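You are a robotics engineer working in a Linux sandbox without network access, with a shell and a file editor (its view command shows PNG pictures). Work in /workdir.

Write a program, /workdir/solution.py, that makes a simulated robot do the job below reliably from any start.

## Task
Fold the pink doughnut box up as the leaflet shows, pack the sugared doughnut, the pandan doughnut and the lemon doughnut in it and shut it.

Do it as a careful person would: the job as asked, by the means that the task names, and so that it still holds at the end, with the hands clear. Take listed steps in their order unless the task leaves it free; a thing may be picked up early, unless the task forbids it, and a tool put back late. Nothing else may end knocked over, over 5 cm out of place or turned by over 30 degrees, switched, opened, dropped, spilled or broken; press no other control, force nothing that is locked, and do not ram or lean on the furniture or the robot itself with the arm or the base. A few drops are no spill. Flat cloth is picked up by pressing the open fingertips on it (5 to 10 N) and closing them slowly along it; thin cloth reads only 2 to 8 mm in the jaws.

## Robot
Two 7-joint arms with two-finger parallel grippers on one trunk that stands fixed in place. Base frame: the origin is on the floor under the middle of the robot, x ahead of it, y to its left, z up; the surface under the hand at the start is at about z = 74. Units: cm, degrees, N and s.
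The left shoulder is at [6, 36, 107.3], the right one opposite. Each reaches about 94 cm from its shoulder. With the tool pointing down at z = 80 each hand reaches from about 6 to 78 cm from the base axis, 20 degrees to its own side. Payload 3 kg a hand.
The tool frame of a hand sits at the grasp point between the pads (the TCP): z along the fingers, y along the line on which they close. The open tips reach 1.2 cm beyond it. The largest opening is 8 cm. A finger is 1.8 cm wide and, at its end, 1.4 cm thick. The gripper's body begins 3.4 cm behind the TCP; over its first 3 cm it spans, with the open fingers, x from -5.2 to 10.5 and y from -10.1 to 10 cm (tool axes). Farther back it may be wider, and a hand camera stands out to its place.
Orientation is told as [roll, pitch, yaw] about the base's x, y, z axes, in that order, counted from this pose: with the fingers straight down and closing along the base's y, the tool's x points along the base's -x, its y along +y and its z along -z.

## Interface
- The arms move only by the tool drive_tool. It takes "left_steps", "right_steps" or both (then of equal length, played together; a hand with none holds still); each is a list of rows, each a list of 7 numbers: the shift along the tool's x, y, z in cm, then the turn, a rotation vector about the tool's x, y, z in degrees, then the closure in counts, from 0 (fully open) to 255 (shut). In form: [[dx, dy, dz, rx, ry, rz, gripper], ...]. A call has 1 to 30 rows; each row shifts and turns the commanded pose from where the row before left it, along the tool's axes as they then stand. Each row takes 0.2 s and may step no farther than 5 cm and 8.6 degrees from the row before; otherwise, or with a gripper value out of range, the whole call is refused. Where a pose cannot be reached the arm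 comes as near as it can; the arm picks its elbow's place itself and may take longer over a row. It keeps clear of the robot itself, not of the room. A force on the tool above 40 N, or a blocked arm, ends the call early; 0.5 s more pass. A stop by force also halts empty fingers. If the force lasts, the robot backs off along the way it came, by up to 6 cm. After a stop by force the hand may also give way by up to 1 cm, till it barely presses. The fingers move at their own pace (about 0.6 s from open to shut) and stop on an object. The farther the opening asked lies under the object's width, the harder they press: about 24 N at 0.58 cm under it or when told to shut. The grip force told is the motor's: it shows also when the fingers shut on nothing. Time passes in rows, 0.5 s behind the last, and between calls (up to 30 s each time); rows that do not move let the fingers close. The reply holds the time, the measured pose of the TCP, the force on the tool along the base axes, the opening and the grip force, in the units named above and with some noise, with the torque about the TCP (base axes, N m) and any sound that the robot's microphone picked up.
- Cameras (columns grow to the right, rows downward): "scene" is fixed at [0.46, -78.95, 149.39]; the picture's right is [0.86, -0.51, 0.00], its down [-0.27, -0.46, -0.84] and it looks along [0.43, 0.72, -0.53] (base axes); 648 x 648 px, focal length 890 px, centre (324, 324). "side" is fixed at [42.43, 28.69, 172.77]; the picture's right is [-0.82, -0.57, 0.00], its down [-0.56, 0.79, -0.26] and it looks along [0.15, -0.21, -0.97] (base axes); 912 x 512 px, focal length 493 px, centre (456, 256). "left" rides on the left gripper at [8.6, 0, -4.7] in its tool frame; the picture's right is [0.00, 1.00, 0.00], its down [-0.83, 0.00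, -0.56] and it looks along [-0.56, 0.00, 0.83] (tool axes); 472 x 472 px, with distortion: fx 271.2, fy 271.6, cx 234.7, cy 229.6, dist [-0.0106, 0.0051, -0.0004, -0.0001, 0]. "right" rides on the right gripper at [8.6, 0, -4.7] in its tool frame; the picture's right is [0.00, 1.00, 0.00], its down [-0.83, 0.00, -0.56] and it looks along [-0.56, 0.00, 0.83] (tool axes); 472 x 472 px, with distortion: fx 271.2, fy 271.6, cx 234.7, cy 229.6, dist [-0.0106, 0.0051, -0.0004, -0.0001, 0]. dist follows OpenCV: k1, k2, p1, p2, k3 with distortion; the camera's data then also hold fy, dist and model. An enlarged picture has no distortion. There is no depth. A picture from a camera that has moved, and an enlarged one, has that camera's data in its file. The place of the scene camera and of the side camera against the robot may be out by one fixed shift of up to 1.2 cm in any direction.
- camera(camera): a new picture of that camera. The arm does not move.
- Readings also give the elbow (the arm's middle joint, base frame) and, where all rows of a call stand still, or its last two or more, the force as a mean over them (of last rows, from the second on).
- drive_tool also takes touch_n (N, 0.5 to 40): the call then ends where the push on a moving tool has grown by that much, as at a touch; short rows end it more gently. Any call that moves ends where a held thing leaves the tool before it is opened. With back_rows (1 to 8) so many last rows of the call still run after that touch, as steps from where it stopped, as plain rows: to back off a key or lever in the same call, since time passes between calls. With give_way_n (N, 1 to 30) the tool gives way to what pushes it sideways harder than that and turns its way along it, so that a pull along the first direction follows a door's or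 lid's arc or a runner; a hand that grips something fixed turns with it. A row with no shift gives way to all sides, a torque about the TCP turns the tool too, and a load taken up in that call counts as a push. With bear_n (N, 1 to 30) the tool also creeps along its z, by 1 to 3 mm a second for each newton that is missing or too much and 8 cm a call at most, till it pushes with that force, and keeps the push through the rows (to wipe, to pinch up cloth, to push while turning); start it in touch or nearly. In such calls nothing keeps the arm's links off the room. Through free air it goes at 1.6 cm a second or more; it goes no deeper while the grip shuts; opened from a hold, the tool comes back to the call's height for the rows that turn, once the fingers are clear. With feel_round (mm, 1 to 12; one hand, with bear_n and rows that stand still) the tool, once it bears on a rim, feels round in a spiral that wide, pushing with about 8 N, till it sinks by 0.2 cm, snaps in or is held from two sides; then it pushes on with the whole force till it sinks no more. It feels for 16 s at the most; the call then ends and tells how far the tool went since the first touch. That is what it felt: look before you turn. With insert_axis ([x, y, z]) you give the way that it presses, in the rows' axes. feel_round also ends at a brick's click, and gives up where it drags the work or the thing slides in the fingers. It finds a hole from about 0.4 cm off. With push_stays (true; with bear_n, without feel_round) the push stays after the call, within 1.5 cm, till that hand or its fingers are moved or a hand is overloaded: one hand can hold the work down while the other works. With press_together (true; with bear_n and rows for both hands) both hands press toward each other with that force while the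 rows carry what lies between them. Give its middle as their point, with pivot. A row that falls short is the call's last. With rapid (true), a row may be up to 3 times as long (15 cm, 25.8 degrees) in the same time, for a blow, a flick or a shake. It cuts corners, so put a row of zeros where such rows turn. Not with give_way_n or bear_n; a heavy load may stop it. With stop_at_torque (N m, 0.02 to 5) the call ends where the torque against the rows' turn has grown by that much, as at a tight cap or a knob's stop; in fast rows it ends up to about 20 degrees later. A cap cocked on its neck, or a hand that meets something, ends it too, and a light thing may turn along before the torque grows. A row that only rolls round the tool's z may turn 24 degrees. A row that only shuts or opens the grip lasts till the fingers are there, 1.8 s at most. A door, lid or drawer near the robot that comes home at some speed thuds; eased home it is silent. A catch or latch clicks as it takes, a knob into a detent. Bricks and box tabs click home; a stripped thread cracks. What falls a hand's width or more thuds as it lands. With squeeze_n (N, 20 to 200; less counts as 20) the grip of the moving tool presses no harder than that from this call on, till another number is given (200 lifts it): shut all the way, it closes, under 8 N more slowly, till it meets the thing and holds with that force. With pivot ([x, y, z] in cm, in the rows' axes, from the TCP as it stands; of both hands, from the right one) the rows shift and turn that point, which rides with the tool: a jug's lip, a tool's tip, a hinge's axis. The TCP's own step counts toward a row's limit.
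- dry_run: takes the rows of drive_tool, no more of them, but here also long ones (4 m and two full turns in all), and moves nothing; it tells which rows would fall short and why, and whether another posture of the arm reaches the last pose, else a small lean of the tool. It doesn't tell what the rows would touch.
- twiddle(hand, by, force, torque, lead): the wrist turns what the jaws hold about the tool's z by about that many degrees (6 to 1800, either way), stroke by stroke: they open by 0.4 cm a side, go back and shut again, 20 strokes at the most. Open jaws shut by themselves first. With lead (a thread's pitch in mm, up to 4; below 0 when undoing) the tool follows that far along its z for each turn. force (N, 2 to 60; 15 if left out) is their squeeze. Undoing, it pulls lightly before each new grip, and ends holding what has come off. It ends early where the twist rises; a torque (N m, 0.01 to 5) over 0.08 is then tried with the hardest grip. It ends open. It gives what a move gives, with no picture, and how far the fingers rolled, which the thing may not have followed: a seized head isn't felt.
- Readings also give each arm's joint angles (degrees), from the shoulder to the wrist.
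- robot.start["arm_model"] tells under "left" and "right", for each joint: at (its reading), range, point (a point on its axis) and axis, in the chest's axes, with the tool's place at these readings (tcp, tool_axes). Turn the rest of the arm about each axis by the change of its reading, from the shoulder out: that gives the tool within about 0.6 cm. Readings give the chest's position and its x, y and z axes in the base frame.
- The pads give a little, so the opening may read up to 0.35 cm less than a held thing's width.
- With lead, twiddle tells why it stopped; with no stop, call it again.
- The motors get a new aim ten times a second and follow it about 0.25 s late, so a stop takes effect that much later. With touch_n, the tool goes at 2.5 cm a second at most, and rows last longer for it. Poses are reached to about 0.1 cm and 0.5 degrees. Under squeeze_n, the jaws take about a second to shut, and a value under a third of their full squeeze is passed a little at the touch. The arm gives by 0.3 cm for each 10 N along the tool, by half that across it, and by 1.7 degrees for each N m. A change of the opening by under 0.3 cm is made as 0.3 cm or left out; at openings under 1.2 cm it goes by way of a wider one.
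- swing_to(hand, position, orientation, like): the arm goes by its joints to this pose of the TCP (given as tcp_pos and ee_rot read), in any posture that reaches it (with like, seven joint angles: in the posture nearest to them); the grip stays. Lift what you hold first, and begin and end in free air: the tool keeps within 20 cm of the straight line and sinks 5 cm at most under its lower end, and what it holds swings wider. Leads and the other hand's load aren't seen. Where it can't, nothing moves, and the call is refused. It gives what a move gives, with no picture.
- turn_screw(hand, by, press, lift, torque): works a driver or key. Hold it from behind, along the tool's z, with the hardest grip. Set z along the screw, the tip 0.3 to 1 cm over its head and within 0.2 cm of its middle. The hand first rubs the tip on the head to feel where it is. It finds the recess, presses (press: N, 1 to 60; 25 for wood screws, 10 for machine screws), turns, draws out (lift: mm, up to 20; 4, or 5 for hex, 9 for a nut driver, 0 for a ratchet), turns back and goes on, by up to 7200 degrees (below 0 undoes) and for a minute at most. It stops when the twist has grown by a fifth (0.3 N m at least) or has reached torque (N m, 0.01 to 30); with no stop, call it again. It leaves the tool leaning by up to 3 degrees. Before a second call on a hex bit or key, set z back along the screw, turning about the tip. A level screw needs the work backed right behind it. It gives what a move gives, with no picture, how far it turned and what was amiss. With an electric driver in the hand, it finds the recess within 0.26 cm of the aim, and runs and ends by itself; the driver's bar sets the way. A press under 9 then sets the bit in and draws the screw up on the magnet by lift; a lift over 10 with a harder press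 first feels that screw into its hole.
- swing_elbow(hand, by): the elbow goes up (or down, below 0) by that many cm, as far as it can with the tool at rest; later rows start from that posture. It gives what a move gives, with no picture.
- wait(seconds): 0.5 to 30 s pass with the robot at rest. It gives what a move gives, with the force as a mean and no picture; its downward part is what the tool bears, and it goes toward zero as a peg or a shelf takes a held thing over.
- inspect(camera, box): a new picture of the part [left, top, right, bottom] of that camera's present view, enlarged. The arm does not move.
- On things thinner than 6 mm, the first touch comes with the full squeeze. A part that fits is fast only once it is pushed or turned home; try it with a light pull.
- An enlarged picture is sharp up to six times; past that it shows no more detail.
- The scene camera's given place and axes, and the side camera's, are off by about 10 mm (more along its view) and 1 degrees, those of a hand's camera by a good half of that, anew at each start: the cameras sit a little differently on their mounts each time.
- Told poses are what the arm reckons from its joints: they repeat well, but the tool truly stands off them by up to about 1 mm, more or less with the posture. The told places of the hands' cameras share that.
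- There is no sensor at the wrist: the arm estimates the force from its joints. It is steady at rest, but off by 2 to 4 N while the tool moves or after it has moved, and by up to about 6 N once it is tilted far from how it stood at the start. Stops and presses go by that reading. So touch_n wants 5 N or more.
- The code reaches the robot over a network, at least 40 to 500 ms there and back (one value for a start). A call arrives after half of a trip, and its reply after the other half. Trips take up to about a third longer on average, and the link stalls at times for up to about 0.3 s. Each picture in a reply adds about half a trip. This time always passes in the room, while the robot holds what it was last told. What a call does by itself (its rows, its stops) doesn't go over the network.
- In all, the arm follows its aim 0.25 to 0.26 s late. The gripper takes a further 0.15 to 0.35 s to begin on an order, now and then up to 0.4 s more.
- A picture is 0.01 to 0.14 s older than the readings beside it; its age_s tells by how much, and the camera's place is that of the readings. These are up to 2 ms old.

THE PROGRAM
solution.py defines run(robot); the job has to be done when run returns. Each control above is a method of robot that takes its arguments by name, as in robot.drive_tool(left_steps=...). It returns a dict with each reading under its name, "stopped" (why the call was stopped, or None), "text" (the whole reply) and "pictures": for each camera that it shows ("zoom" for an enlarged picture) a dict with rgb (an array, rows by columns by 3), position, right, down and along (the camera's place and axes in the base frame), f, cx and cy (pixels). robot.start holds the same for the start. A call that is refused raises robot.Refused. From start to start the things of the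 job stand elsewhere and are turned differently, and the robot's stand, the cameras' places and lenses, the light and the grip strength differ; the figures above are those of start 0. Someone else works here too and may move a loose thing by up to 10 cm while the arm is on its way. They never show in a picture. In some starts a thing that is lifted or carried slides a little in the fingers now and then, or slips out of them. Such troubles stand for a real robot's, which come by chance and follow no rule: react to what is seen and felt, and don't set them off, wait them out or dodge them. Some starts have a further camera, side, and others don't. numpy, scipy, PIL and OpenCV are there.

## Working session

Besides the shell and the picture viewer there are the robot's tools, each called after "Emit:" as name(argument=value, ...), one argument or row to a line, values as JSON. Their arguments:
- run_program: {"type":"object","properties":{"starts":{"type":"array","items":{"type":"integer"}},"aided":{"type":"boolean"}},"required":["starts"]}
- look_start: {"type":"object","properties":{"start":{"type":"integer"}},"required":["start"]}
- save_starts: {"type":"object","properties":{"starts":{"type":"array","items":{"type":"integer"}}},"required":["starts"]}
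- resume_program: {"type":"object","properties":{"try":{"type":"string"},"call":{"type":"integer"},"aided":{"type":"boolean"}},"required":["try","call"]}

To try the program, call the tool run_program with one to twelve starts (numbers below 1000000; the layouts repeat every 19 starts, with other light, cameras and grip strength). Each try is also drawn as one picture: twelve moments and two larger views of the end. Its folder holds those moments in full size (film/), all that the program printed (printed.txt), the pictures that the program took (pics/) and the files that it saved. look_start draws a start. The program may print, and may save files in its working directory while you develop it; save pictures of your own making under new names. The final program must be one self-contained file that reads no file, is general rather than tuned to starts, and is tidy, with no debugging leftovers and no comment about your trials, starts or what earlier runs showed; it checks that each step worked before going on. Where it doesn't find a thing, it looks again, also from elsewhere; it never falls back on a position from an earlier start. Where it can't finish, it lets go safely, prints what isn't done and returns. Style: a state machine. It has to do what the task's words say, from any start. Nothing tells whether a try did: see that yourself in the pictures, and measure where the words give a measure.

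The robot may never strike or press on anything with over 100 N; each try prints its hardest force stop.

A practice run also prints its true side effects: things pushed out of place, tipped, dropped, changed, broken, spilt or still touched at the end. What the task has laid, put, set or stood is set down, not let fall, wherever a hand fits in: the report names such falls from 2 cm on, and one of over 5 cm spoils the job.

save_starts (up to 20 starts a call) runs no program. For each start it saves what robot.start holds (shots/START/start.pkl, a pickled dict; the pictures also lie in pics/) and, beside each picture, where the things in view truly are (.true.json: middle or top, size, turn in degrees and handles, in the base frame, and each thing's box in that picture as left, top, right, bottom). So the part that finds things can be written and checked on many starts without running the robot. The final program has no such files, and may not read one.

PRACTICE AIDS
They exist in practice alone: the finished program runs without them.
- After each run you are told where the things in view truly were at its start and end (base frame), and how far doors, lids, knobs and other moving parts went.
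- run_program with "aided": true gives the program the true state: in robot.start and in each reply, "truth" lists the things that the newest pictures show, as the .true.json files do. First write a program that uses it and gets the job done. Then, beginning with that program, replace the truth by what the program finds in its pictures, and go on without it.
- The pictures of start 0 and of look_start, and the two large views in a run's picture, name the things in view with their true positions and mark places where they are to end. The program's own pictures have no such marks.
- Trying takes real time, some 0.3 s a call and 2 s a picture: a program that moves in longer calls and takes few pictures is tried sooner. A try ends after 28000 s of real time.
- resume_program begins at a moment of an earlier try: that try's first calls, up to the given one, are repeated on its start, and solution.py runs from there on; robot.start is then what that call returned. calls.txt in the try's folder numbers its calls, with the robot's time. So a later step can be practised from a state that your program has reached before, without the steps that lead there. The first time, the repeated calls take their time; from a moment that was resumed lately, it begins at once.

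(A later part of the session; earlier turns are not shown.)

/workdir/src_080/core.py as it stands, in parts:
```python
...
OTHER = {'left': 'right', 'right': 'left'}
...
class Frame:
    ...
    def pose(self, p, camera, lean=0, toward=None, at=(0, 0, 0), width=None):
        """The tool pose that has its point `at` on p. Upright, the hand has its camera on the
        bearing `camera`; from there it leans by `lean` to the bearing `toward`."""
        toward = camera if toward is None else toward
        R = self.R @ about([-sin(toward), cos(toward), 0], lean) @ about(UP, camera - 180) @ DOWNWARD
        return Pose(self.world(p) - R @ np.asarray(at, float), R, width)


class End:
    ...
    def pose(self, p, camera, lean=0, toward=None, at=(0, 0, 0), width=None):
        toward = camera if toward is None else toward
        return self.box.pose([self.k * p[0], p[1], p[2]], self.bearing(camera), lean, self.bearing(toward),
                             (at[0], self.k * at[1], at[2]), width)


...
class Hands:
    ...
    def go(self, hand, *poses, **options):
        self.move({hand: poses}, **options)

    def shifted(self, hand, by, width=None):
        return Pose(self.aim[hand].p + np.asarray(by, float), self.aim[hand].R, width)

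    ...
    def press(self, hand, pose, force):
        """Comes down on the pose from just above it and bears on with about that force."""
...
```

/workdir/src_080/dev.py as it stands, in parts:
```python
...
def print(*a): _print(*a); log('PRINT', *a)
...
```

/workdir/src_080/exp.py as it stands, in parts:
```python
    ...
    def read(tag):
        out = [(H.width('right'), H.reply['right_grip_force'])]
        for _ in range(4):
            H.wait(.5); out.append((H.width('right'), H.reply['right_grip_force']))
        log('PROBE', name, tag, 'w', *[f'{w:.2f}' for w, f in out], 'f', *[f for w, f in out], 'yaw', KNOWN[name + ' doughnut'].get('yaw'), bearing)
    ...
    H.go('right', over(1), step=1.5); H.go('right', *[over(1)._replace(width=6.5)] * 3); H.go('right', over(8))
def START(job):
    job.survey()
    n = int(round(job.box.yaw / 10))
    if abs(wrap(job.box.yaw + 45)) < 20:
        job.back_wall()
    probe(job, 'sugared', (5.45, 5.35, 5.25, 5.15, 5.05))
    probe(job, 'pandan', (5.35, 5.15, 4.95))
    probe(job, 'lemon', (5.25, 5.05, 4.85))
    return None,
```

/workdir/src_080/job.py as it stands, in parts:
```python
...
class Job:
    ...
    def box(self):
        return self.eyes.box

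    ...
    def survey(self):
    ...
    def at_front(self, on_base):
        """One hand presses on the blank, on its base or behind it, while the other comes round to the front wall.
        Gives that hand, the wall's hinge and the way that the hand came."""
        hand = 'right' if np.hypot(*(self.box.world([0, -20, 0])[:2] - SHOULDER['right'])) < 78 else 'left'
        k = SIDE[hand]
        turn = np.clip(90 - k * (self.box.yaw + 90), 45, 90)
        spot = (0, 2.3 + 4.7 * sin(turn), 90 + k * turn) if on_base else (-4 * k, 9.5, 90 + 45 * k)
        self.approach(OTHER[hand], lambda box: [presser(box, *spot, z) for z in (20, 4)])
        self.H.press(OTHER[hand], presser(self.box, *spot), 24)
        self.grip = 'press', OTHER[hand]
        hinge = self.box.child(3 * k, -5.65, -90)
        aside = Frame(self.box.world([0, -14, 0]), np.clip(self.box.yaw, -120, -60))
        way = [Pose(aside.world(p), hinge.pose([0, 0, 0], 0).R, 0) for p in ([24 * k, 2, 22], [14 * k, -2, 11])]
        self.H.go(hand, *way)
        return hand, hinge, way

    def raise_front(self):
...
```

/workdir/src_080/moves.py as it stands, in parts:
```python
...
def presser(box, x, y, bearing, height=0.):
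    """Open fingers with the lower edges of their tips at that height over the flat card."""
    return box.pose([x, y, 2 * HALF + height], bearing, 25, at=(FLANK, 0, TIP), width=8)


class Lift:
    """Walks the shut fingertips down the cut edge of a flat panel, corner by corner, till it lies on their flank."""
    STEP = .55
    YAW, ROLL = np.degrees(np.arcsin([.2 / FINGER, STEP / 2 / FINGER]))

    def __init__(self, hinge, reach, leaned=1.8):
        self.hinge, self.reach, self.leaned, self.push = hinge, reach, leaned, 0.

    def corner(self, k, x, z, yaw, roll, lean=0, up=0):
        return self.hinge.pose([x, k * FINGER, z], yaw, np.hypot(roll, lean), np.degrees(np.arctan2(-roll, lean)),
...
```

View /workdir/runs/080_start190/film.png

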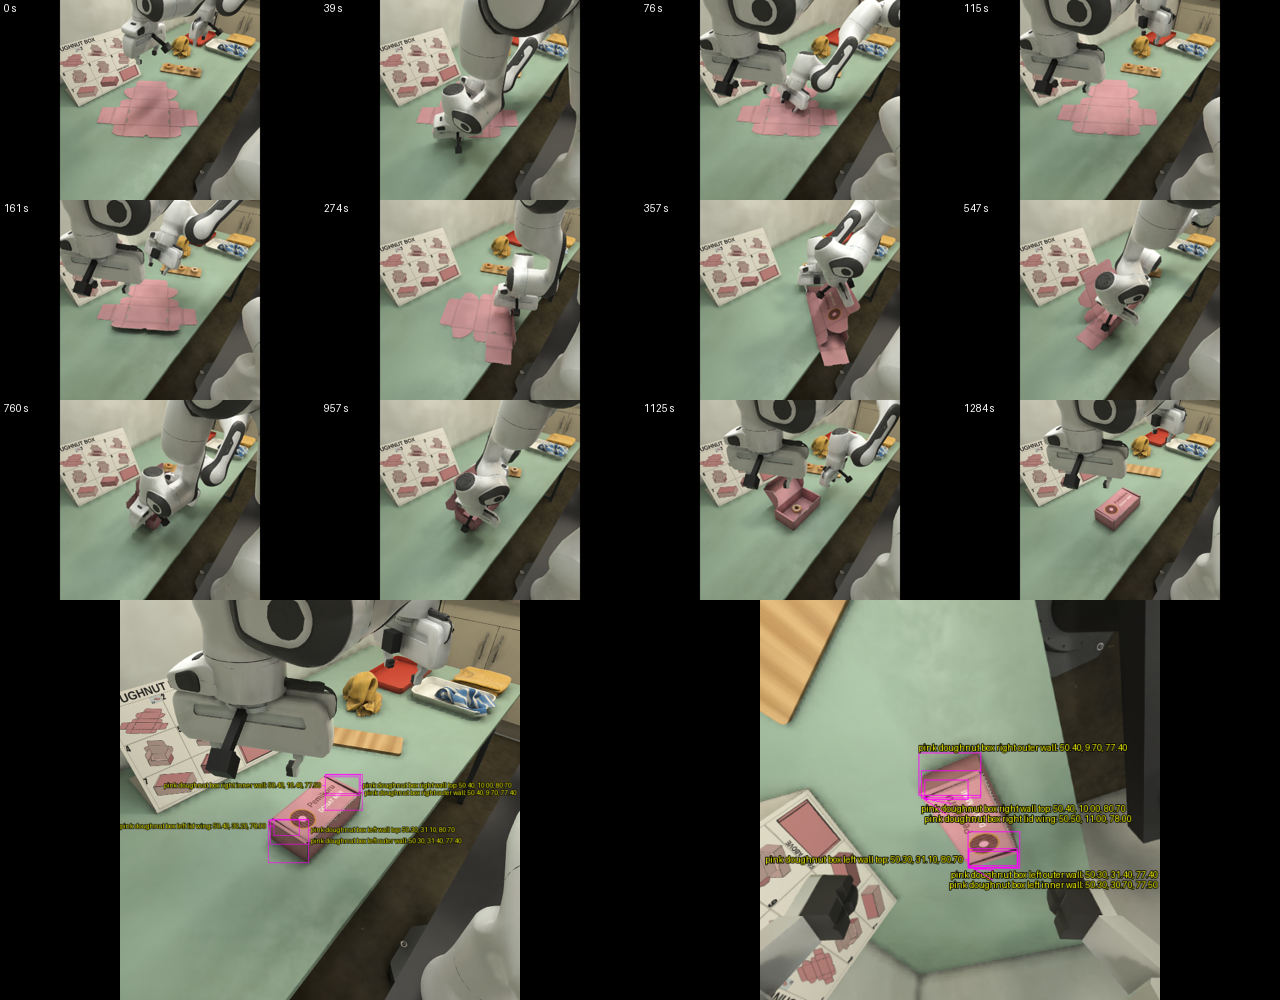

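```bash
cd /workdir && n=$(grep -n "slipped" runs/080_start190/log.txt | cut -d: -f1); sed -n "$((n-26)),$((n+22))p" runs/080_start190/log.txt | sed -E 's/J\([^)]*\)//g; s/\(the readings.*//' | cut -c1-170; echo ======; n=$(grep -n "not in the box" runs/080_start203/log.txt | cut -d: -f1); sed -n "$((n-12)),$((n+14))p" runs/080_start203/log.txt | sed -E 's/J\([^)]*\)//g; s/\(the readings.*//' | cut -c1-170
```

```text
451 pack/put t1098 R(6.1,-4.1,26.0)F(0,-0,0)w8.0 box(-0.0,0.1,0.1)y0 
   doughnut sugared True [0.24 1.46 1.35] [-0.03 -0.15 -0.05]
453 pack/seek/hover t1101 R(39.1,3.9,27.9)F(-1,-0,1)w7.5 box(-0.0,0.1,0.1)y0 
454 pack/seek/hover* t1103 R(39.1,3.9,27.9)F(1,1,2)w7.5 box(-0.0,0.1,0.1)y0 
   doughnut pandan True [38.9  11.98  2.3 ] [ 0.07 -0.1   0.  ]
456 pack/take t1104 R(38.8,11.9,14.3)F(0,1,2)w7.5 box(-0.0,0.1,0.1)y0 
   doughnut pandan True [39.01 11.99  2.3 ] [ 0.08 -0.21  0.  ]
458 pack/take t1106 R(38.9,12.0,8.3)F(-0,2,2)w7.5 box(-0.0,0.1,0.1)y0 
   doughnut pandan True [39.01 11.9   2.3 ] [-0.01 -0.21  0.  ]
460 pack/take t1108 R(38.9,11.8,3.1)F(0,-0,2)w7.5 box(-0.0,0.1,0.1)y0 
461 pack/take/grip_doughnut t1110 R(38.9,11.8,3.1)F(0,0,2)w5.8 box(-0.0,0.1,0.1)y0 
462 pack/take/grip_doughnut t1111 R(38.9,11.8,3.1)F(0,0,2)w4.8 box(-0.0,0.1,0.1)y0 
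   ! 462 stopped in row 3 (right hand): the held thing left the tool; the commanded pose is now the measured one
463 pack/take/grip_doughnut t1112 L(-21.0,-6.1,35.0)F(-2,-1,2)w8.0 R(39.0,11.9,3.1)F(0,-0,3)w5.1 box(-0.0,0.1,0.1)y0 
464 pack/take/grip_doughnut t1113  box(-0.0,0.1,0.1)y0 
465 pack/take/grip_doughnut t1114  box(-0.0,0.1,0.1)y0 
466 pack/take t1116 R(39.0,11.9,7.3)F(-0,1,1)w5.1 box(-0.0,0.1,0.1)y0 
467 pack/put t1118 R(23.0,-4.0,7.5)F(-1,2,1)w5.1 box(-0.0,0.1,0.1)y0 
468 pack/put/holds_doughnut t1119  box(-0.0,0.1,0.1)y0 
469 pack/put/holds_doughnut t1120  box(-0.0,0.1,0.1)y0 
470 pack/put/holds_doughnut t1122  box(-0.0,0.1,0.1)y0 
471 pack/put/holds_doughnut t1123  box(-0.0,0.1,0.1)y0 
472 pack/set_back/holds_doughnut t1124  box(-0.0,0.1,0.1)y0 
473 pack/set_back/holds_doughnut t1125  box(-0.0,0.1,0.1)y0 
474 pack/set_back/holds_doughnut t1126  box(-0.0,0.1,0.1)y0 
475 pack/set_back/holds_doughnut t1127  box(-0.0,0.1,0.1)y0 
PRINT pack pandan: the pandan doughnut has slipped out of the fingers
476 recover/withdraw t1128 R(23.0,-4.0,7.5)F(-1,2,1)w5.1 box(-0.0,0.1,0.1)y0 
477 recover/withdraw t1129 R(23.0,-4.0,15.5)F(-0,1,2)w5.1 box(-0.0,0.1,0.1)y0 
478 recover/withdraw t1131 L(-20.9,-6.2,35.0)F(-1,1,-0)w8.0 box(-0.0,0.1,0.1)y0 
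479 recover/withdraw t1134 R(21.1,-5.8,34.9)F(1,1,2)w8.0 box(-0.0,0.1,0.1)y0 
   look [ 0.06 -0.01] 0.0 [0.97] lid=-41/-42 
482 pack/seek/hover t1137 R(39.1,3.5,28.1)F(-0,-1,1)w7.5 box(-0.1,0.0,0.1)y-0 
   doughnut pandan True [39.06 11.58  2.3 ] [ 0.07 -0.02  0.  ]
484 pack/take t1139 R(38.9,11.5,14.3)F(1,-0,1)w7.5 box(-0.1,0.0,0.1)y-0 
   doughnut pandan True [39.18 11.47  2.3 ] [-0.03 -0.13  0.  ]
486 pack/take t1140 R(39.1,11.5,8.3)F(1,-0,1)w7.5 box(-0.1,0.0,0.1)y-0 
   doughnut pandan True [39.18 11.49  2.3 ] [-0.01 -0.13  0.  ]
488 pack/take t1142 R(39.1,11.5,3.1)F(-0,-0,3)w7.5 box(-0.1,0.0,0.1)y-0 
489 pack/take/grip_doughnut t1144 R(39.1,11.5,3.1)F(-0,-0,3)w5.8 box(-0.1,0.0,0.1)y-0 
490 pack/take/grip_doughnut t1145 R(39.1,11.5,3.1)F(-0,-0,3)w5.1 box(-0.1,0.0,0.1)y-0 
491 pack/take/grip_doughnut t1146  box(-0.1,0.0,0.1)y-0 
492 pack/take t1148 R(39.1,11.4,7.2)F(1,2,1)w5.1 box(-0.1,0.0,0.1)y-0 
493 pack/put t1150 R(23.1,-4.1,7.4)F(2,1,3)w5.1 box(-0.1,0.0,0.1)y-0 
   look [ 0.05 -0.01] -0.3 [0.94] 
495 pack/put t1154 R(-4.1,-4.3,11.3)F(0,1,2)w5.1 box(-0.0,0.0,0.1)y0 
   look [-0.03 -0.05] -0.2 [0.97] 
497 pack/put t1157 R(-4.1,-2.3,3.5)F(0,1,4)w5.1 box(0.0,0.0,0.1)y0 
498 pack/put t1158 R(-4.1,-2.3,3.5)F(0,1,4)w5.8 box(0.0,0.0,0.1)y0 
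======
   look [-0.09 -0.16] 0.1 [0.94] 
379 pack/put t1031 R(-4.1,-4.1,11.5)F(-1,0,-1)w5.0 box(0.1,0.2,0.1)y-0 
   look [-0.16 -0.22] -0.4 [0.91] 
381 pack/put t1035 R(-4.2,-2.0,3.7)F(-2,-0,0)w5.0 box(0.2,0.2,0.1)y0 
382 pack/put t1037 R(-4.2,-2.0,3.7)F(-2,-0,0)w5.8 box(0.2,0.2,0.1)y0 
383 pack/put t1039 R(-4.1,-1.8,14.0)F(-1,2,-2)w7.5 box(0.2,0.2,0.1)y0 
384 pack/put t1040 R(1.8,-4.0,26.0)F(-2,1,-2)w8.0 box(0.2,0.2,0.1)y0 
   doughnut pandan False [-4.15 -1.9   1.35] [-0.12 -0.04 -0.05]
386 pack/set_back/holds_doughnut t1042  box(0.2,0.2,0.1)y0 
387 pack/set_back/holds_doughnut t1043  box(0.2,0.2,0.1)y0 
388 pack/set_back/holds_doughnut t1044  box(0.2,0.2,0.1)y0 
389 pack/set_back/holds_doughnut t1045  box(0.2,0.2,0.1)y0 
PRINT pack pandan: the pandan doughnut is not in the box
390 recover/withdraw t1046 R(1.8,-4.0,26.0)F(-2,-0,-2)w8.0 box(0.2,0.2,0.1)y0 
391 recover/withdraw t1048 R(1.8,-4.0,34.0)F(-1,0,0)w8.0 box(0.2,0.2,0.1)y0 
392 recover/withdraw t1050 L(-20.8,-6.5,35.0)F(-2,0,-2)w8.0 box(0.2,0.2,0.1)y0 
393 recover/withdraw t1052 R(21.1,-5.5,35.0)F(-1,1,-1)w8.0 box(0.2,0.2,0.1)y0 
   look [-0.07 -0.17] 0.3 [0.97] lid=-42/-42 
396 pack/seek/hover t1056 R(2.3,-9.9,27.8)F(-0,0,0)w7.5 box(0.1,0.2,0.1)y-0 
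   doughnut pandan True [-4.32 -1.53  1.35] [ 0.26  0.01 -0.05]
398 pack/seek/hover t1060 R(49.5,-6.6,28.1)F(-1,-0,-2)w7.5 box(0.1,0.2,0.1)y-0 
   doughnut lemon True [49.33  1.5   2.3 ] [0.11 0.13 0.  ]
400 pack/take t1062 R(49.3,1.4,14.3)F(-1,-1,0)w7.5 box(0.1,0.2,0.1)y-0 
   doughnut lemon True [49.56  1.52  2.3 ] [ 0.12 -0.1   0.  ]
402 pack/take t1064 R(49.6,1.4,8.2)F(-0,1,-1)w7.5 box(0.1,0.2,0.1)y-0 
   doughnut lemon True [49.46  1.42  2.3 ] [0.03 0.   0.  ]
404 pack/take t1066 R(49.5,1.3,3.1)F(-1,2,0)w7.5 box(0.1,0.2,0.1)y-0 
```

```bash
cd /workdir && ./w 080_start204 270 326 170; echo =====; ./w 080_start205 452 470 170
```

```text
270 work_wall t789  Rinner=93
271 work_wall t791 R(9.8,-0.7,4.2)F(-1,-2,2)w2.6 Rinner=82
272 work_wall t792  
273 work_wall t793 R(8.9,-0.6,4.2)F(3,-1,4)w3.8 Rinner=68
274 work_wall t795  
275 work_wall t796 R(8.9,-0.7,4.2)F(3,-1,3)w3.8 
276 work_wall t797  
277 work_wall t798 R(9.4,-0.7,4.1)F(1,-1,6)w2.5 box(-0.3,0.0,0.1)y-0 Rinner=75 Rtop=84
278 work_wall t799  box(-0.3,0.0,0.1)y-0 
279 work_wall t800 R(9.9,-0.7,4.1)F(-3,-4,4)w1.8 box(-0.3,0.0,0.2)y-0 Rinner=84
280 work_wall t802  box(-0.3,0.0,0.1)y-0 
281 work_wall t803 R(10.2,-0.6,4.2)F(-1,-4,6)w1.1 Rinner=106 Rtop=69
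282 work_wall t804  
283 push_home t806 R(10.3,-0.7,4.2)F(1,-2,7)w1.0 Rinner=110
284 push_home t807  
285 push_home t808 R(10.2,-0.6,3.8)F(5,-3,15)w1.1 
286 push_home t810  
287 push_home t812 R(10.3,-0.7,3.8)F(0,-1,3)w1.6 
288 push_home t813  
289 push_home t815 R(10.1,-0.6,3.8)F(7,-7,23)w1.6 
290 push_home t816  
291 push_home t818 R(10.1,-0.6,3.8)F(8,-8,32)w1.6 
292 push_home t820  box(-0.3,0.0,0.1)y1 
293 push_home t821 R(10.0,-0.5,3.8)F(-1,-1,2)w1.6 box(-0.3,0.1,0.1)y-0 Rinner=98 Rtop=73
   ! 293 stopped in row 2 (right hand): the force on the tool passed its limit at 40 N 
PRINT side_wall right: stopped in row 2 (right hand): the force on the tool passed its limit at 40 N 
294 withdraw t822 R(10.0,-0.5,3.8)F(-1,-1,2)w1.6 box(-0.3,0.1,0.1)y-0 
295 withdraw t824 R(10.2,-1.7,11.4)F(-1,-2,4)w1.6 box(-0.3,0.0,0.2)y-0 
296 withdraw t825 L(-5.8,-5.6,4.9)F(1,-0,1)w3.5 box(-0.3,0.0,0.1)y-0 RbackE=85 Rinner=62 Router=51 Rtop=54
297 withdraw t827 L(-8.5,-5.6,12.3)F(3,2,-1)w3.5 box(-0.3,0.0,0.1)y-0 
298 withdraw t830 R(21.1,-5.8,34.7)F(0,-1,2)w8.0 box(-0.3,0.0,0.1)y-0 back=88
299 settle* t832 R(21.0,-5.7,34.7)F(1,-1,2)w8.0 box(-0.3,0.0,0.1)y-0 
300 withdraw t834 L(-20.9,-6.4,34.9)F(1,1,0)w8.0 box(-0.3,0.0,0.1)y-0 
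   look [0.23 0.07] -0.1 [0.91] Router=51/51 RbackE=74/85 RfrontE=99/89 
303 hold t837 L(-14.2,-11.0,26.7)F(2,1,2)w7.0 
304 hold t839 L(-7.9,-7.5,10.7)F(1,-0,1)w7.0 
   look [0.18 0.07] 0.3 [0.94] RbackE=74/85 RfrontE=99/89 
306 hold t842 L(-5.6,-5.7,5.1)F(1,1,0)w0.3 Ltop=82
307 hold t844 L(-5.6,-5.7,5.1)F(-1,0,8)w0.3 
   look [0.19 0.02] 0.5 [0.94] RbackE=74/85 RfrontE=99/89 
309 stand_rolled_flap t849 R(19.4,-1.9,11.2)F(0,-3,3)w6.5 
310 stand_rolled_flap t854 R(9.0,-1.1,7.1)F(2,-0,1)w4.1 RbackE=89 Router=88
311 stand_rolled_flap t857 R(9.1,-0.9,4.0)F(0,-2,1)w3.8 Rinner=77 Rtop=71
312 stand_rolled_flap t858  
313 work_wall t859 R(9.1,-0.9,4.0)F(1,-1,1)w3.8 
314 work_wall t860  
315 work_wall t862 R(9.6,-0.9,3.9)F(-0,-1,3)w2.5 Rinner=86 Rtop=74
316 work_wall t863  
317 work_wall t864 R(10.0,-0.9,3.9)F(-1,-2,4)w1.6 Rinner=94 Rtop=77
318 work_wall t866  
319 work_wall t867 R(10.4,-0.9,4.0)F(2,-1,4)w0.9 Rinner=108 Rtop=72
320 work_wall t868  
321 push_home t870 R(10.5,-0.9,4.0)F(1,-1,4)w1.0 Rinner=102 Rtop=78
322 push_home t871  
323 push_home t872 R(10.4,-0.8,3.7)F(6,-4,14)w1.0 Rinner=98 Rtop=81
   ! 323 heard: click, click
324 push_home t874  
325 push_home t876 R(10.4,-0.9,3.7)F(-0,-2,3)w1.6 
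326 push_home t877  
=====
452 press t1094 R(11.9,0.1,8.5)F(1,-1,1)w8.0 
453 press t1096 R(11.8,0.1,7.4)F(2,-1,6)w8.0 
454 press t1097 R(11.8,0.1,7.4)F(2,-2,12)w8.0 
455 press t1098 R(11.8,0.1,7.4)F(2,-2,19)w8.0 
456 press t1098 R(11.8,0.1,7.4)F(2,-3,19)w8.0 
   look [ 0.1  -0.15] -0.6 [0.93] 
458 shut_lid t1102 L(3.1,16.3,19.3)F(-2,-0,-0)w5.0 
459 shut_lid t1108 L(3.0,2.7,17.2)F(-2,-2,3)w5.0 lid=17 tuck=98
460 shut_lid t1113 L(3.1,-1.4,11.1)F(-5,-2,4)w5.0 lid=53 tuck=119
   ! 460 stopped in row 21 (right hand): the force on the tool passed its limit at 40 N 
461 shut_lid t1114 L(3.0,-3.1,9.7)F(-1,-1,2)w5.0 R(11.9,0.2,7.4)F(2,0,22)w8.0 lid=66 tuck=105
462 shut_lid t1116 L(3.0,-3.3,9.5)F(-1,-1,1)w4.9 lid=72 tuck=103
   ! 462 stopped in row 3 (left hand): the held thing left the tool
463 shut_lid t1118 L(3.0,-4.2,8.1)F(-1,0,3)w4.9 R(11.9,0.2,7.3)F(4,3,18)w8.0 lid=91 tuck=88
464 shut_lid t1149  
465 shut_lid t1151 L(3.0,-4.2,9.5)F(-1,-1,-1)w4.9 
466 shut_lid t1152 L(3.0,-4.3,22.0)F(-2,-1,-1)w4.9 
467 post t1154 L(-20.8,-6.6,35.0)F(-1,-1,-0)w8.0 
468 let_go t1155 R(11.8,0.1,7.3)F(5,0,18)w8.0 
469 let_go t1156 R(16.4,-0.0,12.3)F(0,0,0)w8.0 
470 post t1159 R(21.1,-5.4,35.0)F(1,1,-0)w8.0 
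```

```bash
cd /workdir && python3 - <<'EOF'
def sub(path, old, new):
    s = open(path).read()
    assert s.count(old) == 1, (path, old, s.count(old))
    open(path, 'w').write(s.replace(old, new))
M, J = 'src/moves.py', 'src/job.py'
sub(M, '''class Lift:
''', '''def hold_down(H, hand, pose, against):
    """Presses on the flat card. The leaning hand would also shove it sideways, so it eases off that way
    and draws a little against the push that is to come."""
    H.press(hand, pose, 24)
    H.go(hand, H.shifted(hand, .33 * pose.R[:, 2] * [1, 1, 0] - .08 * against), step=.1)


class Lift:
''')
sub(J, "self.H.press(OTHER[hand], presser(self.box, *spot), 24)", "hold_down(self.H, OTHER[hand], presser(self.box, *spot), self.box.R[:, 1])")
open('src/exp.py', 'w').write('''

def START(job):
    job.survey()
    try: job.raise_front()
    except Trouble as t: print('FAILED', t)
    return None,
''')
EOF
./build.sh core.py eyes.py moves.py job.py dev.py exp.py
```

```text
(no output)
```

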